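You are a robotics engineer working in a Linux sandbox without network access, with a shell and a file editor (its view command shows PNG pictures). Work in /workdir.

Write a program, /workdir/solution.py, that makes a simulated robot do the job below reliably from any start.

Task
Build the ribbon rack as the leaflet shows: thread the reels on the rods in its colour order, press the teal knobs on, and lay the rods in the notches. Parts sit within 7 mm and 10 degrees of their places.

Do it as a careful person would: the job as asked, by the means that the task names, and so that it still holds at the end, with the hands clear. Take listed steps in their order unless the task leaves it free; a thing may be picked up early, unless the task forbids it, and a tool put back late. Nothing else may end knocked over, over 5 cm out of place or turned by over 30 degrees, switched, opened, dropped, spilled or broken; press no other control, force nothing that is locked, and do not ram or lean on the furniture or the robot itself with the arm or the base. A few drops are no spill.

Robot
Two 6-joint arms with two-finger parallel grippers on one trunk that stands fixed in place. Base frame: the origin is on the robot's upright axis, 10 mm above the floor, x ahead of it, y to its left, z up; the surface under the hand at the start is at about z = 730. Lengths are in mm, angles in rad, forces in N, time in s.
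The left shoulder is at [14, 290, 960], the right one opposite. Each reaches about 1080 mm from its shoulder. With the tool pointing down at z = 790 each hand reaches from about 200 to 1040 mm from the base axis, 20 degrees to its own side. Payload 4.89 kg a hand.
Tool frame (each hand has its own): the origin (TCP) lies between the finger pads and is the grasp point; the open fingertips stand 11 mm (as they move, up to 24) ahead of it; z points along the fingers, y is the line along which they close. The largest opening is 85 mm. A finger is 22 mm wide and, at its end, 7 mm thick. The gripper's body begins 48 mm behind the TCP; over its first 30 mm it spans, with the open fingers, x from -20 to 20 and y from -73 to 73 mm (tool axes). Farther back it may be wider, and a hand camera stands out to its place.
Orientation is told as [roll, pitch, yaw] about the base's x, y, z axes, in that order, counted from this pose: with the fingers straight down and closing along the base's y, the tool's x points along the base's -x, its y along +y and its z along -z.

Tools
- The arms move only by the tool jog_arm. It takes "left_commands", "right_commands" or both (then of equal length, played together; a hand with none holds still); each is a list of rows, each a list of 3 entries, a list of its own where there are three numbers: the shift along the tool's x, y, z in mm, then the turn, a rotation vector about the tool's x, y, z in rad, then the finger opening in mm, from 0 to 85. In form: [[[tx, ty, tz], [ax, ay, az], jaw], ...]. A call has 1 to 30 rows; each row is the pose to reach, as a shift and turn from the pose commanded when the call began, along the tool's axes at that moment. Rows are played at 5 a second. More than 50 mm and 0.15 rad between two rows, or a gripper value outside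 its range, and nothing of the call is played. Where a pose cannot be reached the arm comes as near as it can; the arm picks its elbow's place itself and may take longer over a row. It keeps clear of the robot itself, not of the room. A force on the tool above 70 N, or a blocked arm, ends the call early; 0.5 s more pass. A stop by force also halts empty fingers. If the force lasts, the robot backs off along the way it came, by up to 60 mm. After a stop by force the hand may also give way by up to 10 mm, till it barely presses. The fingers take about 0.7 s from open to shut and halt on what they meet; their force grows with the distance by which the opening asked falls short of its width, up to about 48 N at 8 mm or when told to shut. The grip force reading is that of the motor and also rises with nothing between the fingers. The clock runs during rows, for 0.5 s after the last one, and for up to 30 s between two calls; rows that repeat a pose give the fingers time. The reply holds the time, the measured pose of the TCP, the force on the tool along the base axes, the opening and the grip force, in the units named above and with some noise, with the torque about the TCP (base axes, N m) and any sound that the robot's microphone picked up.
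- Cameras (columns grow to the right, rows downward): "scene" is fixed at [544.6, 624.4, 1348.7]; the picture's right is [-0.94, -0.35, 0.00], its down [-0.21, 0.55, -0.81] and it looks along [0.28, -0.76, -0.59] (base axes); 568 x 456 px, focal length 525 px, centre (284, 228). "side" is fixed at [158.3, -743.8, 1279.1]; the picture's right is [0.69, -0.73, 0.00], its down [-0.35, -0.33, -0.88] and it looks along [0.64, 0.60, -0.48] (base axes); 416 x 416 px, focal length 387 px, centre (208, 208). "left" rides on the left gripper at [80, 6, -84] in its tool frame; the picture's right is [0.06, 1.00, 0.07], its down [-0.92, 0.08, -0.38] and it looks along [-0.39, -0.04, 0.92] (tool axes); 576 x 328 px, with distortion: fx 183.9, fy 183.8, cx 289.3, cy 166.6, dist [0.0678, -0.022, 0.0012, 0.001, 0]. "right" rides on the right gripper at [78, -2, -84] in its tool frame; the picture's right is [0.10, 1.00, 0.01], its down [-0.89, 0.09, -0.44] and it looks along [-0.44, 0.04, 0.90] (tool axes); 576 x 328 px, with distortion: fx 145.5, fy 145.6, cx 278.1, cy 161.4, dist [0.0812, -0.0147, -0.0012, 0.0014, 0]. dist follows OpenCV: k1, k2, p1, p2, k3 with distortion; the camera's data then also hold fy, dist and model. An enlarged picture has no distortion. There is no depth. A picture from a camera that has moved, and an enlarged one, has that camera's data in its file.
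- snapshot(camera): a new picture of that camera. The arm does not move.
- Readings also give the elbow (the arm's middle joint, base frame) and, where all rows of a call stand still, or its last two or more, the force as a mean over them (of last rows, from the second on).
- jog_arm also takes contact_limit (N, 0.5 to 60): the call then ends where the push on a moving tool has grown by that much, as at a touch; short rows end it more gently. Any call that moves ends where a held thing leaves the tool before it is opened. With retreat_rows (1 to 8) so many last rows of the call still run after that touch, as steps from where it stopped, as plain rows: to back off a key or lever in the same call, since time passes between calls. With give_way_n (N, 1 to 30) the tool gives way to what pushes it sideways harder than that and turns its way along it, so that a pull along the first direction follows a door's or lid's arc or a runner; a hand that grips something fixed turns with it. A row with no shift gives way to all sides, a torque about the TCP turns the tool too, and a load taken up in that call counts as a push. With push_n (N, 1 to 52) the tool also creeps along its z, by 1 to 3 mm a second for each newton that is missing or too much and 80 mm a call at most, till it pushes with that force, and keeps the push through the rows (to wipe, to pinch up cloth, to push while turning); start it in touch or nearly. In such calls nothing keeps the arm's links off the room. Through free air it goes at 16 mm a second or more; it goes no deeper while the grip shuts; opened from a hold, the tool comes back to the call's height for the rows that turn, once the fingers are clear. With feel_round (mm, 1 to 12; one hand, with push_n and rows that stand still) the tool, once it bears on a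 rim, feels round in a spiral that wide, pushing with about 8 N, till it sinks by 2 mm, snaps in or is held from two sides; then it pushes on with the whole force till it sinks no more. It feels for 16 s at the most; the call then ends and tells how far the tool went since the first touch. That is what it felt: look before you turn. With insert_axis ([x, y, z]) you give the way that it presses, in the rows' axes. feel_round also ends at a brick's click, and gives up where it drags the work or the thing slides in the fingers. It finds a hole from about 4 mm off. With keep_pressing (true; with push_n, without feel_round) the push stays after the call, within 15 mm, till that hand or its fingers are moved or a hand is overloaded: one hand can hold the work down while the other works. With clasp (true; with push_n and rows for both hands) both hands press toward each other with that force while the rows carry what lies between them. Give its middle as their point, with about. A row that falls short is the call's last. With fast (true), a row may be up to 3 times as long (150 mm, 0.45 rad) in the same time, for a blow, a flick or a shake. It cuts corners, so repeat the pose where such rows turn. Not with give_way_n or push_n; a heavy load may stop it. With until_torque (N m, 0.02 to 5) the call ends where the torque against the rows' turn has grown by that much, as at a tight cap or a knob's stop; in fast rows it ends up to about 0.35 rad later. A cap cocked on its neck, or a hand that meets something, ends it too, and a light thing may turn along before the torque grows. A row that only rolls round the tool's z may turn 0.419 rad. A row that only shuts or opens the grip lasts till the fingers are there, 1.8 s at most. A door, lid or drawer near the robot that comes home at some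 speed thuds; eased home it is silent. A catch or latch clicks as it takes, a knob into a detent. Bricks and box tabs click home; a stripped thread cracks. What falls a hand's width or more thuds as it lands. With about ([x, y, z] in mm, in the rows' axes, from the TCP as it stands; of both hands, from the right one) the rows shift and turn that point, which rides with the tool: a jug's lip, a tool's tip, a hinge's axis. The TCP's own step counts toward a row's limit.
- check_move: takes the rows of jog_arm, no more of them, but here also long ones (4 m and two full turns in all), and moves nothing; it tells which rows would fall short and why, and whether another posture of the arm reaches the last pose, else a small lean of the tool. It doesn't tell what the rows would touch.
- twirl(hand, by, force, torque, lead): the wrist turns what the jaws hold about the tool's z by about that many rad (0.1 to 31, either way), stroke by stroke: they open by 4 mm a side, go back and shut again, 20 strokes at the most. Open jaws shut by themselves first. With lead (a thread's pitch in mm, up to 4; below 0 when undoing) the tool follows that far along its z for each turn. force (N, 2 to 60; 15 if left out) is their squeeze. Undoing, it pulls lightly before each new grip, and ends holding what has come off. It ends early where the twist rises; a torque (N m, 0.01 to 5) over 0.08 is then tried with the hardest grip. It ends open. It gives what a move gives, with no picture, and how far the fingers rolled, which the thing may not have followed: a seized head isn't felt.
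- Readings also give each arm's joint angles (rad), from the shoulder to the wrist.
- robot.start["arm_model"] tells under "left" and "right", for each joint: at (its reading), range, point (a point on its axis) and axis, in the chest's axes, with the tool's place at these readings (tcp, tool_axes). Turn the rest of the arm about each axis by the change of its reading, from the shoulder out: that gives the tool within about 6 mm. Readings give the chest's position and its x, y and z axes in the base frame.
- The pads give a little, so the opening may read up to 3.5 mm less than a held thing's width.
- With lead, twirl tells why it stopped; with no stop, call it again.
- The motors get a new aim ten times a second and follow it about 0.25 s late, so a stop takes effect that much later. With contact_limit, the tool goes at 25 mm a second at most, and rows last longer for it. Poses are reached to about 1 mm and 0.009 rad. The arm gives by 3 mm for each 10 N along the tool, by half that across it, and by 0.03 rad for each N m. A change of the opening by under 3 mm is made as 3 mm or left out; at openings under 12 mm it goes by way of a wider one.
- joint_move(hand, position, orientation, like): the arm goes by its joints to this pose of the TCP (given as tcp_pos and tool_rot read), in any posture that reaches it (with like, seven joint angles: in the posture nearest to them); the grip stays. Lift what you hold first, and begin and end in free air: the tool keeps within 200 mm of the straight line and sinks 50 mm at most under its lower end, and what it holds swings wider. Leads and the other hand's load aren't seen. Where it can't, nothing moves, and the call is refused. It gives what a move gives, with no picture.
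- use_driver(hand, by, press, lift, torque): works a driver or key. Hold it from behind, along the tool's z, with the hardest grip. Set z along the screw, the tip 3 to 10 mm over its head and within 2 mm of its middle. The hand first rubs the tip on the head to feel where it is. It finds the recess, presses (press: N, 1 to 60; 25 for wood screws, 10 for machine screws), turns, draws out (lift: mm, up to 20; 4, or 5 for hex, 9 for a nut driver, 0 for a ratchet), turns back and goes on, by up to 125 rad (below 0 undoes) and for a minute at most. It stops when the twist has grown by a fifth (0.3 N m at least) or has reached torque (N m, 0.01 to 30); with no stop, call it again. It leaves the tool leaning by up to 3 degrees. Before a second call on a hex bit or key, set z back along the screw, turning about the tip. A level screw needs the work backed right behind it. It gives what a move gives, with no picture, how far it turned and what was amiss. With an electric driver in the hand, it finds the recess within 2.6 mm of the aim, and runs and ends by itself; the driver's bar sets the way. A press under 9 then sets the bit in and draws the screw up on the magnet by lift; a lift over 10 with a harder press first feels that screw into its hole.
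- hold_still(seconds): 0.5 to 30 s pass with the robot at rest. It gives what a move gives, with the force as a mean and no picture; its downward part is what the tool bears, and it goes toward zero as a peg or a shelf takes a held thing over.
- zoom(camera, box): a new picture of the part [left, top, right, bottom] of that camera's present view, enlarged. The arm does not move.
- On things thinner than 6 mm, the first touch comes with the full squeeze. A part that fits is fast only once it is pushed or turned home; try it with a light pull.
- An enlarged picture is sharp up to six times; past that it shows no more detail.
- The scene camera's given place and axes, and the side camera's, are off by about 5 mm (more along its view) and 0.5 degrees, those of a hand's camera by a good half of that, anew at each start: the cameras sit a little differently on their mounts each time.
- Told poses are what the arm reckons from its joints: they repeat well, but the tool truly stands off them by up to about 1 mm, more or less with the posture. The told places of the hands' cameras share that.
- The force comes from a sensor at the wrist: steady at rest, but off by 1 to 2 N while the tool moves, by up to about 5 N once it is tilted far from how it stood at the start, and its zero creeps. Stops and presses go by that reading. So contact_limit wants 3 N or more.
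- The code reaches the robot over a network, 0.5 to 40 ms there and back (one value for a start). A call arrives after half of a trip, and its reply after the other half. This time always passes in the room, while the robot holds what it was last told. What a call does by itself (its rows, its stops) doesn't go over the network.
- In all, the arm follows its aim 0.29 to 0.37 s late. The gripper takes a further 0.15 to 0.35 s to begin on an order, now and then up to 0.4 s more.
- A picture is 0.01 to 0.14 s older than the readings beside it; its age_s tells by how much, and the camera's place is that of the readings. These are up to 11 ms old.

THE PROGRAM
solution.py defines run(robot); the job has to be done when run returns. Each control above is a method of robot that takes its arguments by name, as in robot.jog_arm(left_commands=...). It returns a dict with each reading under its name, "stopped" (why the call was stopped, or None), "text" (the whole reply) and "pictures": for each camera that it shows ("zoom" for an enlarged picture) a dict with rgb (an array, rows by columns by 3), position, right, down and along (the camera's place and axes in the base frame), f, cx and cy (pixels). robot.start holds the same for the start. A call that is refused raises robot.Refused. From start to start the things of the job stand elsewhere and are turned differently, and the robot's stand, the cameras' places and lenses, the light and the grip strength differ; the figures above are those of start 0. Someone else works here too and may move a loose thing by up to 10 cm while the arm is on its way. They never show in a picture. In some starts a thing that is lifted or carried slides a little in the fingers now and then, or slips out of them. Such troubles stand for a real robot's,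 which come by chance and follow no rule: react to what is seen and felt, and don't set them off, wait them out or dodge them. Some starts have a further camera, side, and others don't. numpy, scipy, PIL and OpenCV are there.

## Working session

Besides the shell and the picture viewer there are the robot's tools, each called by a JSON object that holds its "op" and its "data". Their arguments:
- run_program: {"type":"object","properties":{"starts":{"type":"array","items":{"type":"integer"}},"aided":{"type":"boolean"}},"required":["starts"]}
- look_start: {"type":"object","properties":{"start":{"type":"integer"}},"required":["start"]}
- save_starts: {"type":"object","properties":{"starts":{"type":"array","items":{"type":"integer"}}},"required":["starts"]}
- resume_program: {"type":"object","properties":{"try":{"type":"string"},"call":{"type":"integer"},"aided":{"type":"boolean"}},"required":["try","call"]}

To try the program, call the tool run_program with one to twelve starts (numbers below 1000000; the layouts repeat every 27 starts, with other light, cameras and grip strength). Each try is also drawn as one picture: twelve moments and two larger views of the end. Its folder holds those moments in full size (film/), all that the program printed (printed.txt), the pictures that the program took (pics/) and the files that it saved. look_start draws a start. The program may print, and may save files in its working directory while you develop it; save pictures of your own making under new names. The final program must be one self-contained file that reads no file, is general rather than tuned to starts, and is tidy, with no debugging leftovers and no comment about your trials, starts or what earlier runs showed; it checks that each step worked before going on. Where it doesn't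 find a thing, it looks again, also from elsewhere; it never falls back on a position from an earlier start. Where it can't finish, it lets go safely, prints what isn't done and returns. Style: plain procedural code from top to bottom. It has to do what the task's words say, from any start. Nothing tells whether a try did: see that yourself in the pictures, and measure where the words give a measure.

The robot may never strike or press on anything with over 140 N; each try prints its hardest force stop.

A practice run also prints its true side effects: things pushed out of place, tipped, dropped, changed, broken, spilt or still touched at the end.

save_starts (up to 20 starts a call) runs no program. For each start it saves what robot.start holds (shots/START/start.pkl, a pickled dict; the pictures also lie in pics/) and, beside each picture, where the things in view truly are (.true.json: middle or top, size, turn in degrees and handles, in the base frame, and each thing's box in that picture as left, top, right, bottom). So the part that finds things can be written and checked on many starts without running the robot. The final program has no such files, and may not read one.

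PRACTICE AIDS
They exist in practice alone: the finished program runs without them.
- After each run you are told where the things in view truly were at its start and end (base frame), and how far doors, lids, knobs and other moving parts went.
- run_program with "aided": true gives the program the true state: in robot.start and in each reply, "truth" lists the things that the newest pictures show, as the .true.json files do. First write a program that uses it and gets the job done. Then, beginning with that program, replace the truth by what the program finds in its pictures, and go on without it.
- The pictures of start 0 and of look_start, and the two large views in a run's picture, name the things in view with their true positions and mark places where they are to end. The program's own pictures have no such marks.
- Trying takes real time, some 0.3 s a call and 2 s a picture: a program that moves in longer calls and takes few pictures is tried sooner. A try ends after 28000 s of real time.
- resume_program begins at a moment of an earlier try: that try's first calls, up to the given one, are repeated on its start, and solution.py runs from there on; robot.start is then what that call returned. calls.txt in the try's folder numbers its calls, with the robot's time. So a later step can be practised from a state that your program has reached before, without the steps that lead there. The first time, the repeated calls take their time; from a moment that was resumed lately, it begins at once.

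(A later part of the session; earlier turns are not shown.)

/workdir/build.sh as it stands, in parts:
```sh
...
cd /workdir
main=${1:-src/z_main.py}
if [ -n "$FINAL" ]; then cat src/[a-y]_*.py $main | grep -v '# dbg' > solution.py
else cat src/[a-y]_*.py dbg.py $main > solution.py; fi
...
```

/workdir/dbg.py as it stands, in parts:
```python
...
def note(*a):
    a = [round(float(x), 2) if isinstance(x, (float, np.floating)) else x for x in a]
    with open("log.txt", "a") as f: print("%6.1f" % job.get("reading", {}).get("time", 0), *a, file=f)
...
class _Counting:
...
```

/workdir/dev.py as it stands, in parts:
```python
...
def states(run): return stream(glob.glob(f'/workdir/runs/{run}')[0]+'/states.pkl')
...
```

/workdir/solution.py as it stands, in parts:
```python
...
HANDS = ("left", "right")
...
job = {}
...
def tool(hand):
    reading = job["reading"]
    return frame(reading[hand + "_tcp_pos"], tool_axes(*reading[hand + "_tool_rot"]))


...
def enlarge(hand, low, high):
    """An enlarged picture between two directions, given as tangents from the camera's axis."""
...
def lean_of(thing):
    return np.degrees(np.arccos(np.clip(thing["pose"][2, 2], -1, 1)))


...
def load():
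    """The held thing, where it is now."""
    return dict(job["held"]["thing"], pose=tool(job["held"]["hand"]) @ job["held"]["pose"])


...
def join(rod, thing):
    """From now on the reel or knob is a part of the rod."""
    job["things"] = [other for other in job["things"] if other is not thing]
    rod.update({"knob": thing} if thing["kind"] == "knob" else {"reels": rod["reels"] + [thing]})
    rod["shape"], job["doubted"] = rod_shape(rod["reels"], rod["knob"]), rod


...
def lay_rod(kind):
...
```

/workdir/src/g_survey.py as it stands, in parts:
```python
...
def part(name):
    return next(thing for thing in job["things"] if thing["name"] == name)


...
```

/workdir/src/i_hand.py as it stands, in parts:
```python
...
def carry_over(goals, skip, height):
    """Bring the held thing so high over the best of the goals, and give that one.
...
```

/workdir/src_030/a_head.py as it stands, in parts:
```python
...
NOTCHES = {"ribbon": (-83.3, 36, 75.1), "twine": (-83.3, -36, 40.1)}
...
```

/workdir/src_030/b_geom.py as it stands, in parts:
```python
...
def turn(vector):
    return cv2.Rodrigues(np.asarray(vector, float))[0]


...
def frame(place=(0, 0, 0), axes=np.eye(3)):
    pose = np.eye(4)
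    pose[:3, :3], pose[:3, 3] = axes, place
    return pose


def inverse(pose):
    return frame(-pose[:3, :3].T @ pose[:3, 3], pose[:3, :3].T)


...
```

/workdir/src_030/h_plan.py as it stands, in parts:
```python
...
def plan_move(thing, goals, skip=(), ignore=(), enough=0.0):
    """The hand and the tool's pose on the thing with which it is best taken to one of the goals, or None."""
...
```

```bash
cd /workdir && cat src/h_plan.py src/e_arm.py; cat x2.py | head -80
```

```text
# ---------------------------------------------------------------- choosing grips, places and ways

def lean_of(thing):
    return np.degrees(np.arccos(np.clip(thing["pose"][2, 2], -1, 1)))


def spun(thing, pose):
    """All poses in which a thing looks the same, the first with its y axis level."""
    if thing["kind"] == "side":
        return [pose]
    first = np.arctan2(pose[2, 1], pose[2, 0]) if abs(pose[2, 2]) < 0.999 else -np.arctan2(pose[1, 0], pose[0, 0])
    return [pose @ frame(axes=turn((first + angle) * Z)) for angle in np.arange(24) * np.pi / 12]


def new_grip(thing, point, width, degrees, beyond, cost, aside=0.0, facing=np.eye(3)):
    """The tool's pose on a thing: leaning so from its axis, with the fingertips so far beyond the gripped point."""
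    width *= thing["size"][0]
    axes = facing @ turn(np.radians(degrees) * Y) @ FINGERS_DOWN
    return {"tool": frame(thing["size"] * point, axes) @ frame((aside, 0, beyond - fingertip(width))), "width": width, "cost": cost}


def shallow_grip(thing, point, width, degrees, depth, cost, facing=np.eye(3)):
    """A grip whose lowest finger corner reaches only so far under the gripped point."""
    aside = np.clip(degrees / 3, -7, 7)
    beyond = (depth - (11 - abs(aside)) * np.sin(np.radians(abs(degrees)))) / np.cos(np.radians(degrees))
    return new_grip(thing, point, width, degrees, beyond, cost, aside, facing)


def grips_on(thing):
    """The ways to hold a thing, the preferred first. Each comes a second time with the fingers only just open."""
    kind = thing["kind"]
    if kind in CARD:
        width = 2 * thing["shape"]["drums"][0][0]
        grips = [shallow_grip(thing, 0 * Z, width, a, 6, abs(a) / 12) for a in (0, 12, -12, 24, -24, 36, -36)]
        grips += [new_grip(thing, 0 * Z, width, a, 9, abs(a) / 8) for a in (50, -50, 65, -65, 82, -82)]
    elif kind == "side":
        grips = [new_grip(thing, (lean * 1.1, y, z), 8, a, 10, abs(y) / 25 + abs(a) / 15 + abs(lean),
                          facing=turn(np.radians(lean) * Y) @ turn(way * np.pi / 2 * Z))
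                 for y, z in ((6, 50), (-16, 46), (36, 52), (58, 62), (-57, 42)) for a in (0, 20, -20)
                 for lean in (0, 4, -4) for way in (1, -1)]
        grips += [shallow_grip(thing, (0, y, z), width, a, 2.7, 9, turn(face * np.pi / 2 * Y) @ turn(np.radians(spin + way) * Z))
                  for y, z, width, spin, leans in SIDE_EDGE_GRIPS for a in leans for face in (1, -1) for way in (0, 180)]
    elif kind == "knob":
        grips = [new_grip(thing, 22 * Z, 32, a, max(10 - abs(a) / 12, 5), abs(a) / 12) for a in range(-105, 106, 15)]
        grips += [shallow_grip(thing, 21 * Z, 32, a, 4.3, 6, turn(np.pi * X)) for a in (0, 18, -18, 35, -35, 48, -48)]
    elif thing["knob"]:
        width = 2 * thing["reels"][0]["shape"]["drums"][0][0]
        grips = [new_grip(thing, (COLLAR + 3 * REEL) * Z, width, a, 11, abs(abs(a) - 62) / 15 + (a < 0))
                 for a in (45, -45, 55, -55, 65, -65, 75, -75, 85, -85, 105, -105)]
    elif thing["reels"]:
        grips = [new_grip(thing, 140 * Z, 10, 0, min(25, 138 - COLLAR - REEL * len(thing["reels"])), 3)]
    else:
        grips = [new_grip(thing, 125 * Z, 10, a, 18, abs(a) / 12) for a in (0, 15, -15, 30, -30)]
        grips += [new_grip(thing, z * Z, 10, a, beyond, 4 + abs(z - 55) / 30 - beyond / 4, -7 * np.sin(np.radians(2 * a)))
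                  for z in (55, 75, 100) for a in (40, -40, 52, -52, 64, -64, 76, -76, 94, -94, 115, -115) for beyond in (1, 5)]
    fitting = []
    for grip, (wider, cost, gap) in itertools.product(grips, ((17, 0, 3), (7, 12, 0))):
        opening = min(grip["width"] + wider, 85)
        centres, radii = arm_balls("left", grip["tool"], opening)
        if (distance_to(dict(thing, pose=np.eye(4)), centres) - radii)[:-10].min() > gap:
            fitting.append(dict(grip, opening=opening, release=min(opening, grip["width"] + 12), cost=grip["cost"] + cost))
    return sorted(fitting, key=lambda grip: grip["cost"])


def backed_off(poses, rise):
    """Tool poses so much higher, after the fingers have first slid off along their pads."""
    raised = poses.copy()
    raised[..., :3, 3] += min(rise, 25) * unit(Z - poses[..., 2:3, 1] * poses[..., :3, 1]) + max(rise - 25, 0) * Z
    return raised


def easiest(hand, poses, opening, skip):
    """The cost of coming straight down to the best of these tool poses, and its index. What has failed costs more."""
    poses = np.array(poses)
    spare = np.minimum(spare_reach(hand, poses), spare_reach(hand, frame(25 * Z) @ poses))
    usable = np.nonzero((spare > 0) & (poses[:, 2, 2] < -0.05) & (np.abs(poses[:, 2, 1]) < 0.6))[0]
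    gaps = np.full(len(poses), 40.0)
    for lifts, slides in (([0], []), ([15, 35, 60, 90, 130, 200], [25, 55])):
        if len(usable):
            raised = np.array([frame(lift * Z) @ poses[usable] for lift in lifts] + [backed_off(poses[usable], s) for s in slides])
            gaps[usable] = np.minimum(gaps[usable], room_for(hand, raised, opening, skip).min(0))
            usable = usable[gaps[usable] > 1]
    if not len(usable):
        return np.inf, None
    poses = poses[usable]
    costs = (40 / np.minimum(gaps[usable], 20) - 2 + 10 / (spare[usable] + 5) + 0.12 * np.abs(roll_of(hand, poses))
             + 1 + poses[:, 2, 2] + 2 * np.abs(poses[:, 2, 1]) + np.maximum(-OUTWARD[hand] * poses[:, 1, 3], 0) / 500)
    for failed in job["tried"]:
        alike = (np.abs(poses[:, :3, 1] @ failed[:3, 1]) > 0.85) & (poses[:, :3, 2] @ failed[:3, 2] > 0.9)
        costs += 6 * (alike & (length((poses - failed)[:, :3, 3]) < 15))
    return costs.min(), usable[costs.argmin()]


def plan_move(thing, goals, skip=(), ignore=(), enough=0.0):
    """The hand and the tool's pose on the thing with which it is best taken to one of the goals, or None."""
    best, starts = {"cost": np.inf}, spun(thing, thing["pose"])
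    ends = [pose for goal in goals for pose in spun(thing, goal)]
    if thing["kind"] in CARD and lean_of(thing) > 40:
        starts += [pose @ frame(axes=turn(np.pi * X)) for pose in starts]
    for grip, hand in itertools.product(grips_on(thing), HANDS):
        if not ends or best["cost"] < max(grip["cost"] + 0.7, enough):
            break
        taking, index = easiest(hand, starts @ grip["tool"], grip["opening"], [thing["name"], *ignore])
        if grip["cost"] + taking < best["cost"]:
            cost = grip["cost"] + taking + easiest(hand, ends @ grip["tool"], grip["release"], [thing["name"], *skip])[0]
            if cost < best["cost"]:
                best = dict(grip, hand=hand, cost=cost, start=starts[index], thing=thing, goals=goals)
    return best if "hand" in best else None


def standing_places(thing, points):
    """The floor under these points, and how good a place each is to stand a thing on and work at it with either hand."""
    points = points * [1, 1, 0] + job["table"] * Z
    on_bench = carry(inverse(job["bench"]), points)
    merit = np.minimum(on_bench[:, 0] + 40, 0) / 50 + np.minimum(job["clutter"].query(points + 40 * Z)[0], 170) / 30
    level = on_bench[:, 0] > -140
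    for other in placed_things([thing["name"]]):
        if other["kind"] == "board":
            u, v, _ = own_points(other, points).T
            inside = -corner_distance(np.abs(u) - 121, np.abs(v + 40.5) - 163.5)
            points[inside > 0, 2] = other["pose"][2, 3]
            level &= (np.abs(inside) > 26) & (np.hypot(u, v) > 50) & (corner_distance(np.abs(u) - 40, np.abs(v - 80) - 14) > 28)
    near, far = np.full(len(points), 75.0), np.full(len(points), 160.0)
    for other in placed_things([thing["name"]]):
        if other["kind"] != "board":
            gaps = cKDTree(outline_of(other)[:, :2]).query(points[:, :2])[0] * (distance_to(other, points + 9 * Z) > 0)
            near = np.minimum(near, gaps)
            far = np.minimum(far, gaps + {"rod": 0, "side": 30, "base": 45, "leaflet": 0}.get(other["kind"], 999))
    spare = np.min([posture(hand, points + 230 * Z, -Z)[2] for hand in HANDS]
                   + [length((points - rest_pose(hand)[:3, 3])[:, :2]) - 190 for hand in HANDS], axis=0)
    merit += near / 12 + far / 22 + np.minimum(spare, 60) / 20 - np.abs(points[:, 1]) / 300
    return points, np.where(level & (near > 30) & (spare > 0), merit, -np.inf)


def free_places(thing, count=3, slack=1.0):
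    """The best places to stand a thing on, well apart, each with its merit."""
    points, merit = standing_places(thing, np.array(list(itertools.product(range(440, 860, 8), range(-360, 361, 8), [0.0]))))
    places, least = [], merit.max() - slack
    while len(places) < count and merit.max() > least:
        places.append((points[merit.argmax()], merit.max()))
        merit = np.where(length(points - places[-1][0]) > 70, merit, -np.inf)
    if not places:
        raise Trouble(f"there is no free place for the {thing['name']}")
    return places


def resting_goals(thing, fallen, *choice):
    """Poses in which the thing rests on a free place, clear of all else."""
    rests = resting_poses(thing, fallen)[:2 if thing["kind"] in ("side", "knob") else 1]
    turns = range(0, 360, 45) if fallen or thing["kind"] == "side" else [0]
    goals = [frame(point, turn(np.radians(angle) * Z)) @ shifted(rest, middle_of(dict(thing, pose=rest)) * [-fallen, -fallen, 0])
             for point, _ in free_places(thing, *choice) for rest in rests for angle in (turns if rest[2, 2] > -0.9 else [0])]
    return [goal for goal in goals if free_space(outline_of(dict(thing, pose=goal)) + 3 * Z, 0, [thing["name"]]).min() > 4]


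def plan_room(thing, goals, skip):
    """Where no grip serves: a move that lays the thing so that one does, or else shifts a part that is in the way."""
    upright = resting_goals(thing, False, 6, 6)
    grip = plan_move(thing, upright)
    if grip:
        return grip
    halts = [pose for pose in resting_goals(thing, True, 6, 6) if lean_of(thing) > 10
             and plan_move(dict(thing, pose=pose), goals + upright, skip, enough=1e3)]
    grip = plan_move(thing, halts)
    loose = [other for other in placed_things([thing["name"]]) if other["kind"] not in ("base", "board", "leaflet")
             and "seat" not in other and grips_on(other)]
    loose.sort(key=lambda other: distance_to(thing, outline_of(other)).min() - np.ptp(outline_of(other)[:, 2]) / 2)
    for count in range(1, 5):
        if not grip and plan_move(thing, goals + upright + halts, skip, [other["name"] for other in loose[:count]]):
            for other in loose[:count][::-1]:
                away = [goal for goal in resting_goals(other, False, 6, 6) if length((goal - other["pose"])[:2, 3]) > 90]
                grip = grip or plan_move(other, away)
    if not grip:
        raise Trouble(f"the {thing['name']} is out of the hands' reach")
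    return grip


def within_reach(hand, pose):
    """The pose, drawn in toward the arm's foot if it is too far out."""
    inward = unit((np.array([60, 420 * OUTWARD[hand], 0]) - pose[:3, 3]) * [1, 1, 0])
    drawn = (shifted(pose, pull * inward) for pull in range(0, 200, 4))
    return next((near for near in drawn if posture(hand, near[:3, 3], near[:3, 2])[2] > 0), pose)


def load_points(hand, poses):
    """Points on the fingertips and on what they hold, for these tool poses."""
    points = np.array(rectangle(-11, 11, -45, 45, 24), float)
    if job["held"].get("hand") == hand:
        points = np.vstack([points, outline_of(dict(job["held"]["thing"], pose=job["held"]["pose"]))[::3]])
    return points @ np.swapaxes(poses[..., :3, :3], -1, -2) + poses[..., None, :3, 3]


def upward(hand, pose, rise):
    return [within_reach(hand, step) for step in straight(pose, shifted(pose, rise * Z), 35)]


def climb(hand, pose, height):
    """The way up from a pose until the fingers, their load and the camera are so high over the table."""
    lowest = min(load_points(hand, pose)[:, 2].min(), (pose @ job["mount"][hand])[2, 3] - 25)
    return upward(hand, pose, max(job["table"] + height - lowest, 0))


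def way_to(hand, goal):
    """Up, across and down to a pose, no higher than there is need to."""
    ways = []
    for height, upright in itertools.product((195, 245, 300, 350), (False, True)):
        up, down = climb(hand, tool(hand), height), climb(hand, goal, height)[::-1]
        corners = [up[-1], down[0]]
        if upright:
            middle = within_reach(hand, frame((up[-1] + down[0])[:3, 3] / 2, FINGERS_DOWN))[:3, 3]
            corners.insert(1, pose_with_roll(hand, middle, -Z, np.mean(roll_of(hand, np.array(corners)))))
        across = np.array([pose for a, b in zip(corners, corners[1:]) for pose in sweep(hand, a, b)])
        gaps = np.minimum(room_for(hand, across, max(job["opening"][hand], 50)), free_space(load_points(hand, across), 0).min(-1) - 10)
        ways.append((min(gaps.min(), 25 + 3 * (spare_reach(hand, across).min() + 3)), up + list(across) + down))
        if ways[-1][0] >= 25:
            break
    gap, path = max(ways, key=lambda way: way[0])
    if gap < 3:
        raise Trouble("the arm finds no free way")
    return [pose for a, b in zip([tool(hand)] + path, path + [goal]) for pose in straight(a, b)]


# ---------------------------------------------------------------- the arms and the room they need

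def tool(hand):
    reading = job["reading"]
    return frame(reading[hand + "_tcp_pos"], tool_axes(*reading[hand + "_tool_rot"]))


def tool_axes(roll, pitch, yaw):
    return Rotation.from_euler("xyz", [roll, pitch, yaw]).as_matrix() @ FINGERS_DOWN


def posture(hand, place, pointing):
    """The arm for tool places and directions: its joints from wrist to elbow, the last axis but one, spare reach."""
    foot = np.array([60.0, 420 * OUTWARD[hand], 960])
    wrist = place - 242 * pointing
    out = (wrist - foot)[..., :2]
    pan = np.arctan2(out[..., 1], out[..., 0]) + OUTWARD[hand] * np.arcsin(np.minimum(134 / length(out), 1))
    across = heading(pan + np.pi / 2)
    bend = np.cross(pointing, across)
    knuckle = wrist - 100 * unit(bend)
    forearm = knuckle + 134 * OUTWARD[hand] * across
    span, along = length(forearm - foot), unit(forearm - foot)
    run = np.clip((span ** 2 + 425 ** 2 - 392 ** 2) / (2 * span), 0, 425)[..., None]
    elbow = foot + run * along + np.sqrt(425 ** 2 - run ** 2) * np.cross(along, across)
    spare = np.minimum.reduce([815 - span, span - 260, length(out) - 270, np.minimum(wrist, knuckle)[..., 0] - 205,
                               300 * (length(bend) - 0.4), 300 * ((unit(bend) * heading(pan)).sum(-1) + 0.1)])
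    return np.stack([wrist, knuckle, forearm, elbow], axis=-2), unit(bend), spare


def roll_of(hand, poses):
    """The angle of the last joint."""
    bend = posture(hand, poses[..., :3, 3], poses[..., :3, 2])[1]
    return np.arctan2((poses[..., :3, 0] * np.cross(poses[..., :3, 2], bend)).sum(-1), -(poses[..., :3, 0] * bend).sum(-1))


def pose_with_roll(hand, place, pointing, roll):
    bend = posture(hand, place, pointing)[1]
    x = np.sin(roll) * np.cross(pointing, bend) - np.cos(roll) * bend
    return frame(place, np.column_stack([x, np.cross(pointing, x), pointing]))


def spare_reach(hand, poses):
    return np.minimum(posture(hand, poses[..., :3, 3], poses[..., :3, 2])[2], 200 * (2.95 - np.abs(roll_of(hand, poses))))


def fingertip(opening):
    """How far the fingertips stand ahead of the TCP."""
    return np.sqrt(57.15 ** 2 - (opening / 2 - 5.4) ** 2) - 32.5


def finger_balls(opening):
    """Balls (x, y, z, radius) that fill the fingers and the palm, in the tool's frame."""
    y, z = opening / 2, fingertip(opening)
    quarter = [(7.5, y + 3.8, z - 3.8, 4), (2.5, y + 3.8, z - 3.8, 4), (4, y + 7.3, z - 12, 7.7), (4, y + 7.3, z - 23, 7.7),
               (4, y + 7.3, z - 34, 7.7), (6, y + 12, z - 47, 11), (5, y + 22, z - 48, 11),
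               (0, y / 2 + 44, z / 2 - 65, 10), (0, 62, -80, 12), (11, y / 2 + 10, z / 2 - 62, 9),
               (0, 45, -84, 12), (0, 24, -85, 20), (9, 14, -59, 12), (9, 0, -59, 12)]
    return np.unique([(i * a, j * b, c, r) for a, b, c, r in quarter for i in (-1, 1) for j in (-1, 1)], axis=0)


def arm_balls(hand, poses, opening):
    """Centres and radii of balls that fill the hand, its camera, the wrist and the forearm."""
    camera = carry(job["mount"][hand], -13 * Z)
    balls = np.vstack([finger_balls(opening), (*camera, 20), (55, 0, -116, 16), (-40, 10, -102, 20), (-40, -10, -102, 20),
                       (0, 0, -120, 41), (0, 0, -155, 43), (0, 0, -195, 46)])
    shares = np.array([(1, 0, 0, 0), (0.5, 0.5, 0, 0), (0, 1, 0, 0), (0, 0.5, 0.5, 0)]
                      + [(0, 0, 1 - share, share) for share in np.linspace(0, 1, 6)])
    joints = shares @ posture(hand, poses[..., :3, 3], poses[..., :3, 2])[0]
    centres = balls[:, :3] @ np.swapaxes(poses[..., :3, :3], -1, -2) + poses[..., None, :3, 3]
    return np.concatenate([centres, joints], axis=-2), np.concatenate([balls[:, 3], np.full(len(shares), 66)])


def placed_things(skip=()):
    return [thing for thing in job["things"] if thing["pose"] is not None and thing["name"] not in skip]


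def free_space(centres, radii, skip=()):
    """The gaps, up to 40 mm, between balls and the wall or what is on the table. A floor needs a much smaller gap."""
    points, radii = centres.reshape(-1, 3), np.broadcast_to(radii, centres.shape[:-1]).ravel()
    to_wall = np.maximum(WALL_DISTANCE + carry(inverse(job["bench"]), points)[:, 1], ROBOT_HALF_WIDTH + points[:, 1])
    gaps = np.minimum(job["clutter"].query(points, distance_upper_bound=106)[0], to_wall) - radii - 6
    gaps = np.minimum(np.minimum(gaps, 40), 8 * (points[:, 2] - job["table"] - radii))
    for thing in placed_things(skip):
        outline = outline_of(thing)
        near = np.maximum(outline.min(0) - 18 * Z - points, points - outline.max(0)).max(1) < gaps + radii
        floor = (thing["kind"] == "board") | ((thing["kind"] == "base") & (points[near, 2] > thing["pose"][2, 3] + radii[near]))
        gaps[near] = np.minimum(gaps[near], (distance_to(thing, points[near]) - radii[near]) * np.where(floor, 8, 1))
    return gaps.reshape(centres.shape[:-1])


def room_for(hand, poses, opening, skip=()):
    """For each pose, the least gap between the arm and the things round it, the resting other arm among them."""
    centres, radii = arm_balls(hand, poses, opening)
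    other = cKDTree(arm_balls(OTHER[hand], rest_pose(OTHER[hand]), 40)[0][-18:])
    return np.minimum(free_space(centres, radii, skip), other.query(centres, distance_upper_bound=190)[0] - 75 - radii).min(-1)


def rest_pose(hand):
    return frame((410, 365 * OUTWARD[hand], 1080), FINGERS_DOWN)
import numpy as np,re
def run(robot):
    h='right'; r=robot.start; p0=np.array(r[h+'_tcp_pos']); S={'r':r}; rng=np.random.default_rng(1)
    from scipy.spatial.transform import Rotation
    ax=lambda r:Rotation.from_euler('xyz',r[h+'_tool_rot']).as_matrix()@np.diag([-1.,1,-1]); A0=ax(r)
    def go(p,jaw,n=1):
        A=ax(S['r']); d=p0+p-S['r'][h+'_tcp_pos'] if p is not None else np.zeros(3)
        w=Rotation.from_matrix(A.T@A0).as_rotvec()*(p is not None)
        S['r']=r=robot.jog_arm(right_commands=[[(A.T@d*(k+1)/n).tolist(),(w*(k+1)/n).tolist(),jaw] for k in range(n)])
        if 'heard' in r['text']: print('BURST',p,round(r[h+'_tcp_pos'][2]-p0[2]),r[h+'_width'],re.findall('heard.*',r['text']))
        return 'heard' in r['text']
    for k,(z,jaw,n) in enumerate(TRIALS):
        c=np.array([*rng.normal(0,.7,2)*(k>0),z]); up=np.array([0,0,1.])
        print(n,end=' ')
        if k or z: go(c,56,2)
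        if go(None,jaw) or go(c+9*up,jaw,n) or go(c,jaw,4) or go(None,56): return
```

```bash
cd /workdir && python lk.py 031_start51 713.6:load 744.9:place 758.8:load 771.0 2>&1 | tail -5; cat lk.py | head -40; grep -h "slipped?" runs/031_start51/log.txt; grep -h " load " runs/031_start51/log.txt | cut -c1-110
```

```text
from dev import *
# lk.py run time[:tag] ...
run=sys.argv[1]; use(run); L=looks(run); ims=[];labs=[]
for a in sys.argv[2:]:
    t,_,tag=a.partition(':')
    for l in L:
        if abs(l['time']-float(t))<0.3 and (tag in l['tag'] or tag in l['thing']['name']):
            v=unslim(l['view']); im=draw(v,[l['found']]); im[~v['valid']]=im[~v['valid']]//2+np.uint8([0,0,40])
            k=420/max(im.shape); ims.append(cv2.resize(im,None,fx=k,fy=k,interpolation=cv2.INTER_AREA if k<1 else cv2.INTER_CUBIC)); labs.append(f"{t} {l['tag']} {l['thing']['name']} {l['found']['match']:.2f}")
mont(ims,'v/a.png',3,labels=labs)
  89.0   slipped? 0.68 0.7
 119.5   slipped? 0.68 0.75
 713.6   slipped? 0.71 0.84
 725.9   slipped? 0.71 0.86
 758.8   slipped? 0.33 0.44
  89.0   load ribbon rod 0.68 [ 0.42 -0.27  0.32] [-0.15  0.38 -0.  ]
 119.5   load twine rod 0.68 [ 0.96  0.18 -0.11] [-0.14 -0.3  -0.  ]
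 145.6   load first side 0.84 [-0.23  0.23 -0.31] [ 0.09  0.27 -0.05]
 154.7   load first side 0.86 [-0.21 -0.06 -0.07] [-0.07 -0.09 -0.13]
 158.5   load first side 0.86 [ 0.16 -0.13 -0.22] [-0.09  0.02 -0.17]
 187.4   load second side 0.79 [-0.1  -0.13  0.41] [-0.19  0.1  -0.05]
 215.9   load blue ribbon reel 0.86 [ 0.28  0.01 -0.28] [ 0.01  0.16 -0.  ]
 254.0   load red ribbon reel 0.89 [-0.24 -0.14  0.21] [ 0.17 -0.67  0.12]
 290.1   load yellow ribbon reel 0.82 [-1.13 -0.1   1.25] [ 0.19 -0.61 -0.  ]
 326.9   load purple ribbon reel 0.86 [ 0.3   0.17 -0.81] [-0.3   0.55 -0.  ]
 361.8   load pink ribbon reel 0.84 [ 0.33  0.01 -0.09] [-0.41 -0.4   0.  ]
 393.0   load green ribbon reel 0.83 [ 0.19  0.02 -0.47] [ 0.25 -0.22 -0.  ]
 423.6   load pink twine reel 0.83 [-0.43  0.28 -0.01] [-0.05  0.07  0.  ]
 463.3   load yellow twine reel 0.86 [-0.97 -0.32  1.34] [-0.26 -0.78 -0.01]
 493.6   load green twine reel 0.86 [ 0.4  -0.18  0.41] [0.01 0.35 0.01]
 526.1   load blue twine reel 0.81 [ 0.29  0.54 -0.4 ] [-0.02 -0.33  0.01]
 559.7   load purple twine reel 0.89 [ 0.36  0.05 -1.04] [0.59 1.24 0.11]
 590.7   load red twine reel 0.88 [ 0.03 -0.12  0.45] [ 0.91  0.34 -0.  ]
 619.8   load first knob 0.88 [ 0.6  -0.55 -1.28] [ 0.65  0.16 -0.  ]
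 629.1   load first knob 0.85 [ 0.3   0.3  -0.78] [ 0.13 -0.9  -0.02]
 668.5   load second knob 0.82 [-0.12 -0.63  0.58] [ 0.63 -0.52  0.01]
 713.6   load ribbon rod 0.84 [-3.89 -0.07  5.07] [-0.05  0.41 -0.11]
 720.9   load ribbon rod 0.8 [0.18 0.13 0.37] [0.14 0.39 0.29]
 725.9   load ribbon rod 0.86 [1.83 0.84 2.85] [-0.24  0.89 -0.49]
 758.8   load twine rod 0.44 [-29.36  -0.64  11.06] [ 0.07 -0.95  0.13]
```

View /workdir/v/a.png

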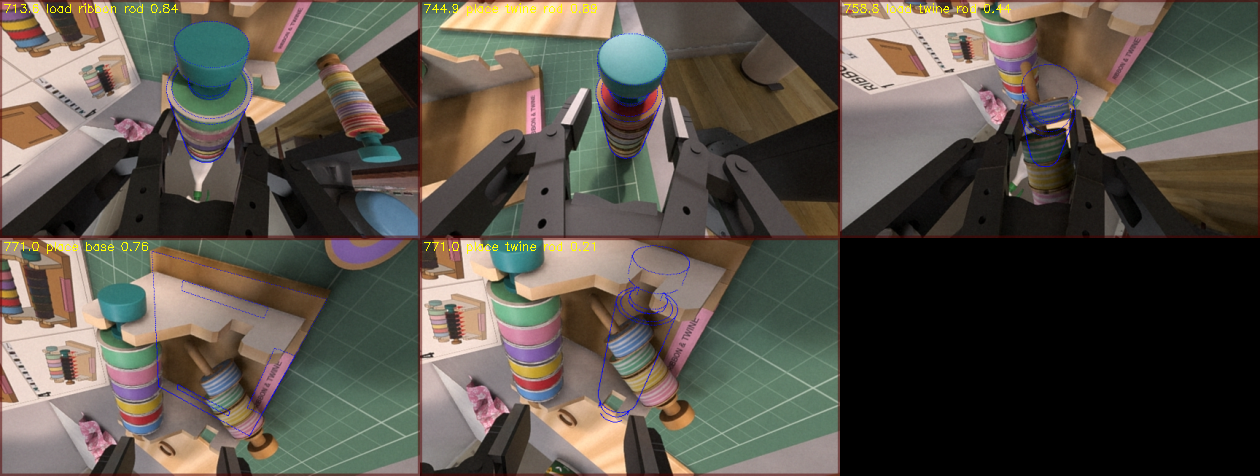

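```bash
cd /workdir; cat x1.py | head -30; cat dev.py; cat ed.py; cat src/b_geom.py
```

```text
import numpy as np,re
def run(robot):
    h='right'; r=robot.start; p0=np.array(r[h+'_tcp_pos']); S={'r':r}
    from scipy.spatial.transform import Rotation
    A=Rotation.from_euler('xyz',r[h+'_tool_rot']).as_matrix()@np.diag([-1.,1,-1])
    def go(z,jaw,n=1,say=False):
        d=p0+[0,0,z]-S['r'][h+'_tcp_pos'] if z is not None else np.zeros(3)
        S['r']=r=robot.jog_arm(right_commands=[[(A.T@d*(k+1)/n).tolist(),[0,0,0],jaw] for k in range(n)])
        if say or 'heard' in r['text']: print(round(r[h+'_tcp_pos'][2]-p0[2]),r[h+'_width'],r[h+'_grasp_force'],r[h+'_wrist_force'][2],re.findall('heard.*',r['text']))
        return 'heard' in r['text']
    for z,jaw in TRIALS:
        go(z,56,2); go(None,jaw,1,True)
        if go(z+7,jaw) or go(z+25,jaw,3,True): return
        robot.snapshot(camera='right'); go(z,jaw,6); go(None,56)
import glob,pickle,json,time,sys
for _f in sorted(glob.glob('/workdir/src/[a-y]_*.py')): exec(compile(open(_f).read(),_f,'exec'))
from mont import mont
from tr import truth,start
np.set_printoptions(precision=2,suppress=True,linewidth=200)
job.update(camera_fix={h:np.eye(4) for h in HANDS},scale=0.96,table=732.,things=[],held={},tried=[])
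def note(*a): print(*[round(float(x), 2) if isinstance(x, (float, np.floating)) else x for x in a])
def dump(*a): pass
def draw(view,things=(),mag=1,edges=False,crop=None):
    im=np.clip(view['rgb'],0,255).astype(np.uint8)[:,:,::-1].copy()
    im=cv2.resize(im,None,fx=mag,fy=mag,interpolation=cv2.INTER_CUBIC)
    def dot(px,c):
        for u,v in np.round((px+0.5)*mag-0.5).astype(int):
            if 0<=v<im.shape[0] and 0<=u<im.shape[1]: im[v,u]=c
    if edges: dot(view['pixels'],(0,255,0))
    for t in things:
        if t['pose'] is None: continue
        p,w=visible_edges(dict(t,shape=dict(t['shape'],pitch=t['shape']['pitch']/3)),view); dot(project(view,points_of(t,p)),(255,0,0))
    if crop is not None:
        c=(project(view,crop[0])+0.5)*mag; im=cv2.getRectSubPix(im,(crop[1],crop[1]),(float(round(c[0]))+.5,float(round(c[1]))+.5))
    return im
def revive(v):
    T=v['told']; w=make_view(v['hand'],dict(rgb=v['rgb'],f=v['f'],cx=v['centre'][0]+.5,cy=v['centre'][1]+.5,position=T[:3,3],right=T[:3,0],down=T[:3,1],along=T[:3,2]),ndimage.binary_dilation(v['valid'],iterations=3))
    return dict(w,valid=v['valid'])
def load_survey(s):
    f=sorted(glob.glob(f'/workdir/runs/*_start{s}/survey.pkl'))[-1]
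    D=pickle.load(open(f,'rb'))
    job.update(camera_fix={h:np.eye(4) for h in HANDS},scale=0.96,table=732.,things=[])
    if isinstance(D,list): return dict(views=[stitch(h,d[h]) for d in D for h in HANDS],trios=[])
    D['views']=[revive(v) for v in D['views']]; job['mount']=D['mount']; job['reading']=D['reading']
    return D
def nearest_truth(s,t):
    m=middle_of(t); b=min(truth(s),key=lambda q:length(np.array(q['centre'])-m)); d=length(np.array(b['centre'])-m)
    return f"{t['match']:.2f}:{b['name'].split()[-1][:2]}{d:.0f}" if d<30 else f"{t['match']:.2f}@{m[0]:.0f},{m[1]:.0f},{m[2]:.0f}"
def unslim(v):
    return revive(dict(v,rgb=cv2.imdecode(v['rgb'],1),valid=np.ones_like(cv2.imdecode(v['valid'],0),bool)))|dict(valid=cv2.imdecode(v['valid'],0)>0)
def stream(f):
    out=[]
    with open(f,'rb') as h:
        while True:
            try: out.append(pickle.load(h))
            except Exception: return out
def looks(run): return stream(glob.glob(f'/workdir/runs/{run}')[0]+'/looks.pkl')
def states(run): return stream(glob.glob(f'/workdir/runs/{run}')[0]+'/states.pkl')
def use(run,t=1e9):
    job.update([s for s in states(run) if s['reading']['time']<=t][-1])
def draw_hits(v,t,mag=1):
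    im=draw(v,[],mag); p,w=visible_edges(t,v); P=points_of(t,p)
    if len(p):
        n,off,apart,px=match_edges(v,P,w@t['pose'][:3,:3].T); ok=apart<1.3*(.5*px+.15+t['shape'].get('play',0))
        for q,o in zip(((project(v,P)+.5)*mag).astype(int),ok): cv2.circle(im,q.tolist(),1,(0,255,0) if o else (0,0,255),-1)
    return im
def ld(run,k):
    D=pickle.load(open(f'/workdir/runs/{run}/{k if isinstance(k,str) else "tour%d"%k}.pkl','rb')); job.update(D['job']); return [unslim(v) for v in D['views']]
def sub(f,a,b):
    f='/workdir/src/'+f if '/' not in f else f
    s=open(f).read(); assert s.count(a)==1,(f,a,s.count(a)); open(f,'w').write(s.replace(a,b))
def redef(f,name,new):
    import re
    f='/workdir/src/'+f
    s=open(f).read(); m=re.search(r'^def %s\(.*?(?=\n\n\n|\n\Z)'%name,s,re.S|re.M); assert m,name
    if new: s=s[:m.start()]+new.strip('\n')+s[m.end():]
    else: s=s[:m.start()-3]+s[m.end():]
    open(f,'w').write(s)


# ---------------------------------------------------------------- frames and shapes

def unit(v):
    return v / np.maximum(np.linalg.norm(v, axis=-1, keepdims=True), 1e-9)


def length(v):
    return np.linalg.norm(v, axis=-1)


def turn(vector):
    return cv2.Rodrigues(np.asarray(vector, float))[0]


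def turn_vector(axes):
    return Rotation.from_matrix(axes).as_rotvec()


def frame(place=(0, 0, 0), axes=np.eye(3)):
    pose = np.eye(4)
    pose[:3, :3], pose[:3, 3] = axes, place
    return pose


def inverse(pose):
    return frame(-pose[:3, :3].T @ pose[:3, 3], pose[:3, :3].T)


def carry(pose, points):
    return np.asarray(points, float) @ pose[:3, :3].T + pose[:3, 3]


def shifted(pose, by):
    return frame(pose[:3, 3] + by, pose[:3, :3])


def swing(start, end):
    """The smallest rotation that takes one direction to another."""
    axis = np.cross(start, end)
    if length(axis) < 1e-6:
        return np.eye(3) if start @ end > 0 else turn(np.pi * unit(np.cross(start, [0.6, 0.8, 0.1])))
    return turn(unit(axis) * np.arctan2(length(axis), start @ end))


def heading(angle):
    return np.stack([np.cos(angle), np.sin(angle), np.zeros_like(angle)], axis=-1)


def corner_distance(*overs):
    """Signed distance to a solid, from the overshoots along its independent directions."""
    overs = np.stack(overs, axis=-1)
    return length(np.maximum(overs, 0)) + np.minimum(overs.max(-1), 0)


def outline_distance(outline, points):
    start = np.asarray(outline, float)
    run = np.roll(start, -1, axis=0) - start
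    u, v = points[..., :1] - start[:, 0], points[..., 1:] - start[:, 1]
    along = np.clip((u * run[:, 0] + v * run[:, 1]) / (run ** 2).sum(1), 0, 1)
    near = np.sqrt(((u - along * run[:, 0]) ** 2 + (v - along * run[:, 1]) ** 2).min(-1))
    crossed = ((v < 0) != (v < run[:, 1])) & ((u * run[:, 1] < v * run[:, 0]) == (run[:, 1] > 0))
    return np.where(crossed.sum(-1) % 2, -near, near)


def solid_distance(shape, points):
    """Signed distance of points, given in the shape's own frame, from its surface."""
    x, y, z = np.moveaxis(points, -1, 0)
    gaps = [np.full(x.shape, np.inf)]
    for radius, low, high in shape.get("drums", []) + shape.get("bulk", []):
        gaps.append(corner_distance(np.hypot(x, y) - radius, np.maximum(low - z, z - high)))
    for low, high in shape.get("blocks", ()):
        gaps.append(corner_distance(*np.moveaxis(np.maximum(low - points, points - high), -1, 0)))
    for outline, half in shape.get("plates", ()):
        gaps.append(corner_distance(outline_distance(outline, points[..., 1:]), np.abs(x) - half))
    if "balls" in shape:
        gaps.append((length(points[..., None, :] - shape["balls"][:, :3]) - shape["balls"][:, 3]).min(-1))
    return np.min(gaps, axis=0)


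def shape_edges(shape, pitch, eye=Z):
    """Points along a shape's edges and along its round flanks as the eye sees them, and their directions."""
    points, ways, lines = [np.empty((0, 3))], [np.empty((0, 3))], []
    for radius, z in shape.get("circles", ()):
        angles = np.linspace(0, 2 * np.pi, max(16, int(6.3 * radius / pitch)), endpoint=False)
        points.append(radius * heading(angles) + z * Z)
        ways.append(heading(angles + np.pi / 2))
    for loop in shape.get("loops", ()):
        lines += zip(np.array(loop, float), np.roll(loop, -1, axis=0))
    for radius, low, high in shape.get("drums", ()):
        angles = np.arange(4) * np.pi / 2
        if length(eye[:2]) > radius:
            angles = np.arctan2(eye[1], eye[0]) + np.arccos(radius / length(eye[:2])) * np.array([-1, 1])
        lines += [(radius * heading(a) + low * Z, radius * heading(a) + high * Z) for a in angles]
    for start, end in lines:
        count = int(length(end - start) / pitch)
        points.append(start + np.outer((np.arange(count) + 0.5) / max(count, 1), end - start))
        ways.append(np.tile(unit(end - start), (count, 1)))
    return np.vstack(points), np.vstack(ways)


def hidden_by(shape, points, eye):
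    """Which points the shape hides from the eye, all in the shape's frame. A plate's face isn't seen at a glancing angle."""
    if "plates" in shape and abs(eye[0]) < 0.15 * length(eye):
        eye = eye * [0, 1, 1]
    steps = np.array([0.7, 1.5, 2.5, 4, 6, 8, 10, 12, 14, 17, 20, 24, 28, 33, 39, 46, 54, 63, 74, 90])
    sight = points[:, None] + unit(eye - points)[:, None] * steps[:, None]
    return (solid_distance(shape, sight) < -0.1).any(1)
```

```bash
cd /workdir && cat > m_res.py <<'EOF'


def run(robot):
    _stream = []
    with open(RES_FILE, "rb") as h:
        while True:
            try: _stream.append(pickle.load(h))
            except Exception: break
    state = [s for s in _stream if s.get("calls") == RES_CALL][0]
    job.update(state)
    job.update(robot=_Counting(robot), reading=robot.start, steps=[])
    job["lens"] = {h: robot.snapshot(camera=h)["pictures"][h] for h in HANDS} if not RES_LENS else pickle.load(open(RES_LENS, "rb"))["job"]["lens"]
    RES_BODY()
EOF
cat > res.sh <<'EOF'
#!/bin/bash
# res.sh RUN CALL bodyfile : builds a solution.py that resumes at a step start
cd /workdir
python - "$@" <<'P'
import sys,glob,re
run,call,body=sys.argv[1:4]
s=''.join(open(f).read() for f in sorted(glob.glob('src/[a-y]_*.py')))+open('dbg.py').read()
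s+=re.sub(r'def run\(robot\):.*','',open('src/z_main.py').read(),flags=re.S)
s+=f'\nRES_FILE="/workdir/runs/{run}/states.pkl"; RES_LENS="/workdir/runs/{run}/tour1.pkl"; RES_CALL={call}\n'+open(body).read()+open('m_res.py').read()
open('solution.py','w').write(s)
P
python -m py_compile solution.py
EOF
chmod +x res.sh
cat > b1.py <<'EOF'
def RES_BODY():
    global play
    whole = play
    def pieces(paths, **options):
        if not job["held"] or options or len(paths) > 1: return whole(paths, **options)
        (hand, path), = paths.items()
        if len(path) == 16 : return whole(paths)
        for k in range(0, len(path), 2):
            stop = whole({hand: path[k:k+2]})
            r = job["reading"]
            note("piece", k, tool(hand)[:3, 3], lean_of(load()), r[hand+"_width"], r[hand+"_grasp_force"], r[hand+"_wrist_force"])
            cv2.imwrite("p%02d.png" % k, enlarge(hand, (-0.6,-0.7), (0.6,0.9))["rgb"][:, :, ::-1])
        raise SystemExit
    play = pieces
    job.update(doubted=None, unmoved=None, tried=[])
    try: lay_rod("twine")
    except SystemExit: pass
EOF
./res.sh 031_start51 469 b1.py
```

```text
(no output)
```

{"op": "resume_program", "data": {"try": "031_start51", "call": 469, "aided": true}}

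```text
start 51: the program ran to its end; ended at 758 s after 22 calls; force stops 0; side effects: rr twine green is still touched; rr twine blue is still touched; picture: runs/032_start51/film.png
truly, at the start (base frame, mm): ribbon rack base middle [653.0, -89.0, 757.0], turned -81.0 degrees; rack side middle [747.0, 181.0, 806.0], turned 85.0 degrees; reel rod middle [775.0, 132.0, 827.0], turned 142.0 degrees; pink twine reel middle [678.0, 129.0, 764.0], turned 42.0 degrees; yellow twine reel middle [483.0, -490.0, 760.0], turned 76.0 degrees; green twine reel middle [684.0, 245.0, 764.0], turned 98.0 degrees; blue twine reel middle [485.0, -251.0, 764.0], turned 42.0 degrees; purple twine reel middle [589.0, 45.0, 757.0], turned -58.0 degrees; red twine reel middle [628.0, -272.0, 764.0], turned -94.0 degrees; rack side middle [724.0, -407.0, 806.0], turned 77.0 degrees; reel rod middle [580.0, -354.0, 827.0], turned -162.0 degrees; blue ribbon reel middle [749.0, -218.0, 757.0], turned -142.0 degrees; red ribbon reel middle [683.0, 317.0, 762.0], turned 126.0 degrees; yellow ribbon reel middle [776.0, -391.0, 763.0], turned 87.0 degrees; purple ribbon reel middle [457.0, 187.0, 761.0], turned 151.0 degrees; pink ribbon reel middle [596.0, 185.0, 764.0], turned 90.0 degrees
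truly, at the end (base frame, mm): ribbon rack base middle [654.0, -90.0, 757.0], turned -81.0 degrees; rack side middle [645.0, -28.0, 801.0], turned 9.0 degrees; reel rod middle [487.0, -56.0, 837.0], turned 127.0 degrees; pink twine reel middle [487.0, -56.0, 801.0], turned 51.0 degrees; yellow twine reel middle [487.0, -56.0, 818.0], turned -148.0 degrees; green twine reel middle [487.0, -56.0, 839.0], turned 79.0 degrees; blue twine reel middle [487.0, -56.0, 856.0], turned 74.0 degrees; purple twine reel middle [487.0, -55.0, 873.0], turned -21.0 degrees; red twine reel middle [488.0, -56.0, 890.0], turned -68.0 degrees; rack side middle [665.0, -151.0, 801.0], turned 9.0 degrees; reel rod middle [688.0, -77.0, 836.0], turned 9.0 degrees; blue ribbon reel middle [683.0, -42.0, 835.0], turned 9.0 degrees; red ribbon reel middle [685.0, -59.0, 835.0], turned 9.0 degrees; yellow ribbon reel middle [688.0, -76.0, 835.0], turned -171.0 degrees; purple ribbon reel middle [691.0, -96.0, 835.0], turned -171.0 degrees; pink ribbon reel middle [693.0, -113.0, 835.0], turned 9.0 degrees
```

```bash
cd /workdir && cat runs/032_start51/log.txt | cut -c1-150; ls runs/032_start51
```

```text
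 736.1 take twine rod right 4.02 [489.75 -55.41 746.56] 0.0 -65.0
 741.1   place twine rod 0.88 [-0.33  0.08  0.  ]
 741.1   core 0.41 [-0.59  0.05  0.  ]
 745.0   place twine rod 0.9 [0.04 0.41 0.01]
 745.0   core 0.65 [-0.63 -0.02  0.07]
 749.0   width 37.6 38.12 18.8 [-0.17  0.49 -0.65]
 750.0 piece 0 [491.1 -43.8 831.3] 0.37 37.6 18.7 [-1.4, -1.9, 0.3]
 751.1 piece 2 [491.1 -43.7 832.1] 0.37 37.6 17.9 [-1.6, -2.6, 0.0]
 752.2 piece 4 [490.1 -44.4 833.9] 0.37 37.6 18.7 [-1.1, -2.2, -0.7]
 753.3 piece 6 [491.3 -43.9 835.9] 0.37 37.6 18.3 [-1.7, -1.8, -0.7]
 754.4 piece 8 [491.5 -43.9 836.7] 0.37 37.6 19.0 [-0.9, -1.7, -0.9]
 755.5 piece 10 [490.2 -43.3 839.3] 0.37 37.6 18.5 [-1.2, -2.5, -0.6]
 756.6 piece 12 [490.3 -44.6 846.4] 0.37 37.6 18.8 [-0.5, -2.4, -0.7]
 757.5 piece 14 [491.6 -44.2 851.4] 0.37 37.6 19.0 [-0.5, -2.2, -1.2]
calls.txt
film
film.png
log.txt
looks.pkl
p00.png
p02.png
p04.png
p06.png
p08.png
p10.png
p12.png
p14.png
pics
printed.txt
solution.py
```

```bash
cd /workdir && sed -i 's/len(path) == 16 /len(path) == 15/' b1.py && ./res.sh 031_start51 469 b1.py
```

```text
(no output)
```

{"op": "resume_program", "data": {"try": "031_start51", "call": 469, "aided": true}}

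```text
start 51: the program ran to its end; ended at 769 s after 37 calls; force stops 0; side effects: rr twine green is still touched; rr twine blue is still touched; picture: runs/033_start51/film.png
truly, at the start (base frame, mm): ribbon rack base middle [653.0, -89.0, 757.0], turned -81.0 degrees; rack side middle [747.0, 181.0, 806.0], turned 85.0 degrees; reel rod middle [775.0, 132.0, 827.0], turned 142.0 degrees; pink twine reel middle [678.0, 129.0, 764.0], turned 42.0 degrees; yellow twine reel middle [483.0, -490.0, 760.0], turned 76.0 degrees; green twine reel middle [684.0, 245.0, 764.0], turned 98.0 degrees; blue twine reel middle [485.0, -251.0, 764.0], turned 42.0 degrees; purple twine reel middle [589.0, 45.0, 757.0], turned -58.0 degrees; red twine reel middle [628.0, -272.0, 764.0], turned -94.0 degrees; rack side middle [724.0, -407.0, 806.0], turned 77.0 degrees; reel rod middle [580.0, -354.0, 827.0], turned -162.0 degrees; blue ribbon reel middle [749.0, -218.0, 757.0], turned -142.0 degrees; red ribbon reel middle [683.0, 317.0, 762.0], turned 126.0 degrees; yellow ribbon reel middle [776.0, -391.0, 763.0], turned 87.0 degrees; purple ribbon reel middle [457.0, 187.0, 761.0], turned 151.0 degrees; pink ribbon reel middle [596.0, 185.0, 764.0], turned 90.0 degrees
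truly, at the end (base frame, mm): ribbon rack base middle [654.0, -90.0, 757.0], turned -81.0 degrees; rack side middle [645.0, -28.0, 801.0], turned 9.0 degrees; reel rod middle [618.0, -87.0, 875.0], turned -171.0 degrees; pink twine reel middle [613.0, -51.0, 874.0], turned -166.0 degrees; yellow twine reel middle [615.0, -68.0, 874.0], turned -172.0 degrees; green twine reel middle [619.0, -89.0, 876.0], turned -171.0 degrees; blue twine reel middle [621.0, -106.0, 876.0], turned -171.0 degrees; purple twine reel middle [624.0, -122.0, 874.0], turned 9.0 degrees; red twine reel middle [627.0, -139.0, 874.0], turned 9.0 degrees; rack side middle [665.0, -151.0, 801.0], turned 9.0 degrees; reel rod middle [688.0, -77.0, 836.0], turned 9.0 degrees; blue ribbon reel middle [683.0, -42.0, 835.0], turned 9.0 degrees; red ribbon reel middle [685.0, -59.0, 835.0], turned 9.0 degrees; yellow ribbon reel middle [688.0, -76.0, 835.0], turned -171.0 degrees; purple ribbon reel middle [691.0, -96.0, 835.0], turned -171.0 degrees; pink ribbon reel middle [693.0, -113.0, 835.0], turned 9.0 degrees
```

```bash
cd /workdir && cat runs/033_start51/log.txt | cut -c1-150
```

```text
 736.1 take twine rod right 4.02 [489.75 -55.41 746.56] 0.0 -65.0
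 741.0   place twine rod 0.91 [-0.36  0.06  0.  ]
 741.0   core 0.42 [-0.6   0.04 -0.  ]
 744.8   place twine rod 0.91 [-0.07  0.24  0.01]
 744.8   core 0.64 [-0.64 -0.03  0.07]
 748.8   width 37.6 38.12 18.4 [-0.29 -0.01  0.15]
 753.5 piece 0 [490.5 -44.6 920.4] 0.2 37.6 18.5 [-0.9, -2.1, -0.4]
 754.6 piece 2 [490.4 -44.6 990.3] 0.2 37.6 18.6 [-0.3, -2.4, -0.8]
 755.7 piece 4 [ 497.7  -47.8 1022.9] 3.12 37.6 18.4 [-1.4, -2.3, -0.1]
 757.0 piece 6 [ 509.9  -53.3 1018.4] 11.14 37.6 19.0 [-1.7, -1.7, -0.8]
 758.0 piece 8 [ 523.   -59.9 1014. ] 19.8 37.6 19.3 [-0.9, -1.0, -0.5]
 759.2 piece 10 [ 536.6  -65.7 1010.5] 31.79 37.6 18.6 [-1.4, -0.4, -0.6]
 760.3 piece 12 [ 549.4  -72.7 1007.1] 45.05 37.6 18.1 [-0.6, -0.3, 0.2]
 761.4 piece 14 [ 562.4  -77.5 1002.7] 59.14 37.6 18.8 [-0.8, 1.1, 0.2]
 762.5 piece 16 [576.  -83.8 998.8] 71.12 37.6 18.4 [0.0, 1.8, 0.2]
 763.6 piece 18 [588.  -89.6 994.4] 80.51 37.6 18.6 [-0.3, 2.3, -0.9]
 764.7 piece 20 [601.8 -95.1 991.5] 86.41 37.6 18.8 [-0.3, 2.3, -0.1]
 765.8 piece 22 [ 614.7 -102.7  985.9] 90.21 37.6 18.3 [0.7, 2.5, 0.1]
 766.9 piece 24 [ 615.3 -101.3  952.8] 90.16 37.6 18.1 [1.2, 2.5, -0.1]
 768.0 piece 26 [ 614.9 -101.4  886.7] 89.9 37.6 18.4 [0.4, 2.7, 0.1]
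 769.0 piece 28 [ 615.3 -102.1  886.2] 89.91 37.6 18.9 [0.5, 3.0, -0.4]
```

```bash
cd /workdir && cat > b2.py <<'EOF'
def RES_BODY():
    job.update(doubted=None, unmoved=None, tried=[])
    base, rod = part("base"), part("twine rod")
    seat = frame(base["size"] * NOTCHES["twine"], turn(np.pi / 2 * Y))
    grip = plan_move(rod, [base["pose"] @ seat]); hand = grip["hand"]
    rod["pose"], job["held"] = None, dict(grip, pose=inverse(grip["tool"])); job["opening"][hand] = grip["width"] - 6
    global play
    whole = play
    def pieces(paths, **options):
        (hand, path), = paths.items()
        cuts = CUTS + [len(path)]
        for a, b in zip(cuts, cuts[1:]):
            stop = whole({hand: path[a:b]})
            r = job["reading"]
            note("piece", a, tool(hand)[:3, 3], lean_of(load()), r[hand+"_width"], r[hand+"_grasp_force"], r[hand+"_wrist_force"])
            cv2.imwrite("p%02d.png" % a, enlarge(hand, (-0.6,-0.7), (0.6,0.9))["rgb"][:, :, ::-1])
        raise SystemExit
    play = pieces
    try: carry_over([base["pose"] @ seat], (), 75)
    except SystemExit: pass
CUTS = [0, 4, 8, 12, 16, 20, 24]
EOF
./res.sh 031_start51 469 b2.py
```

```text
(no output)
```

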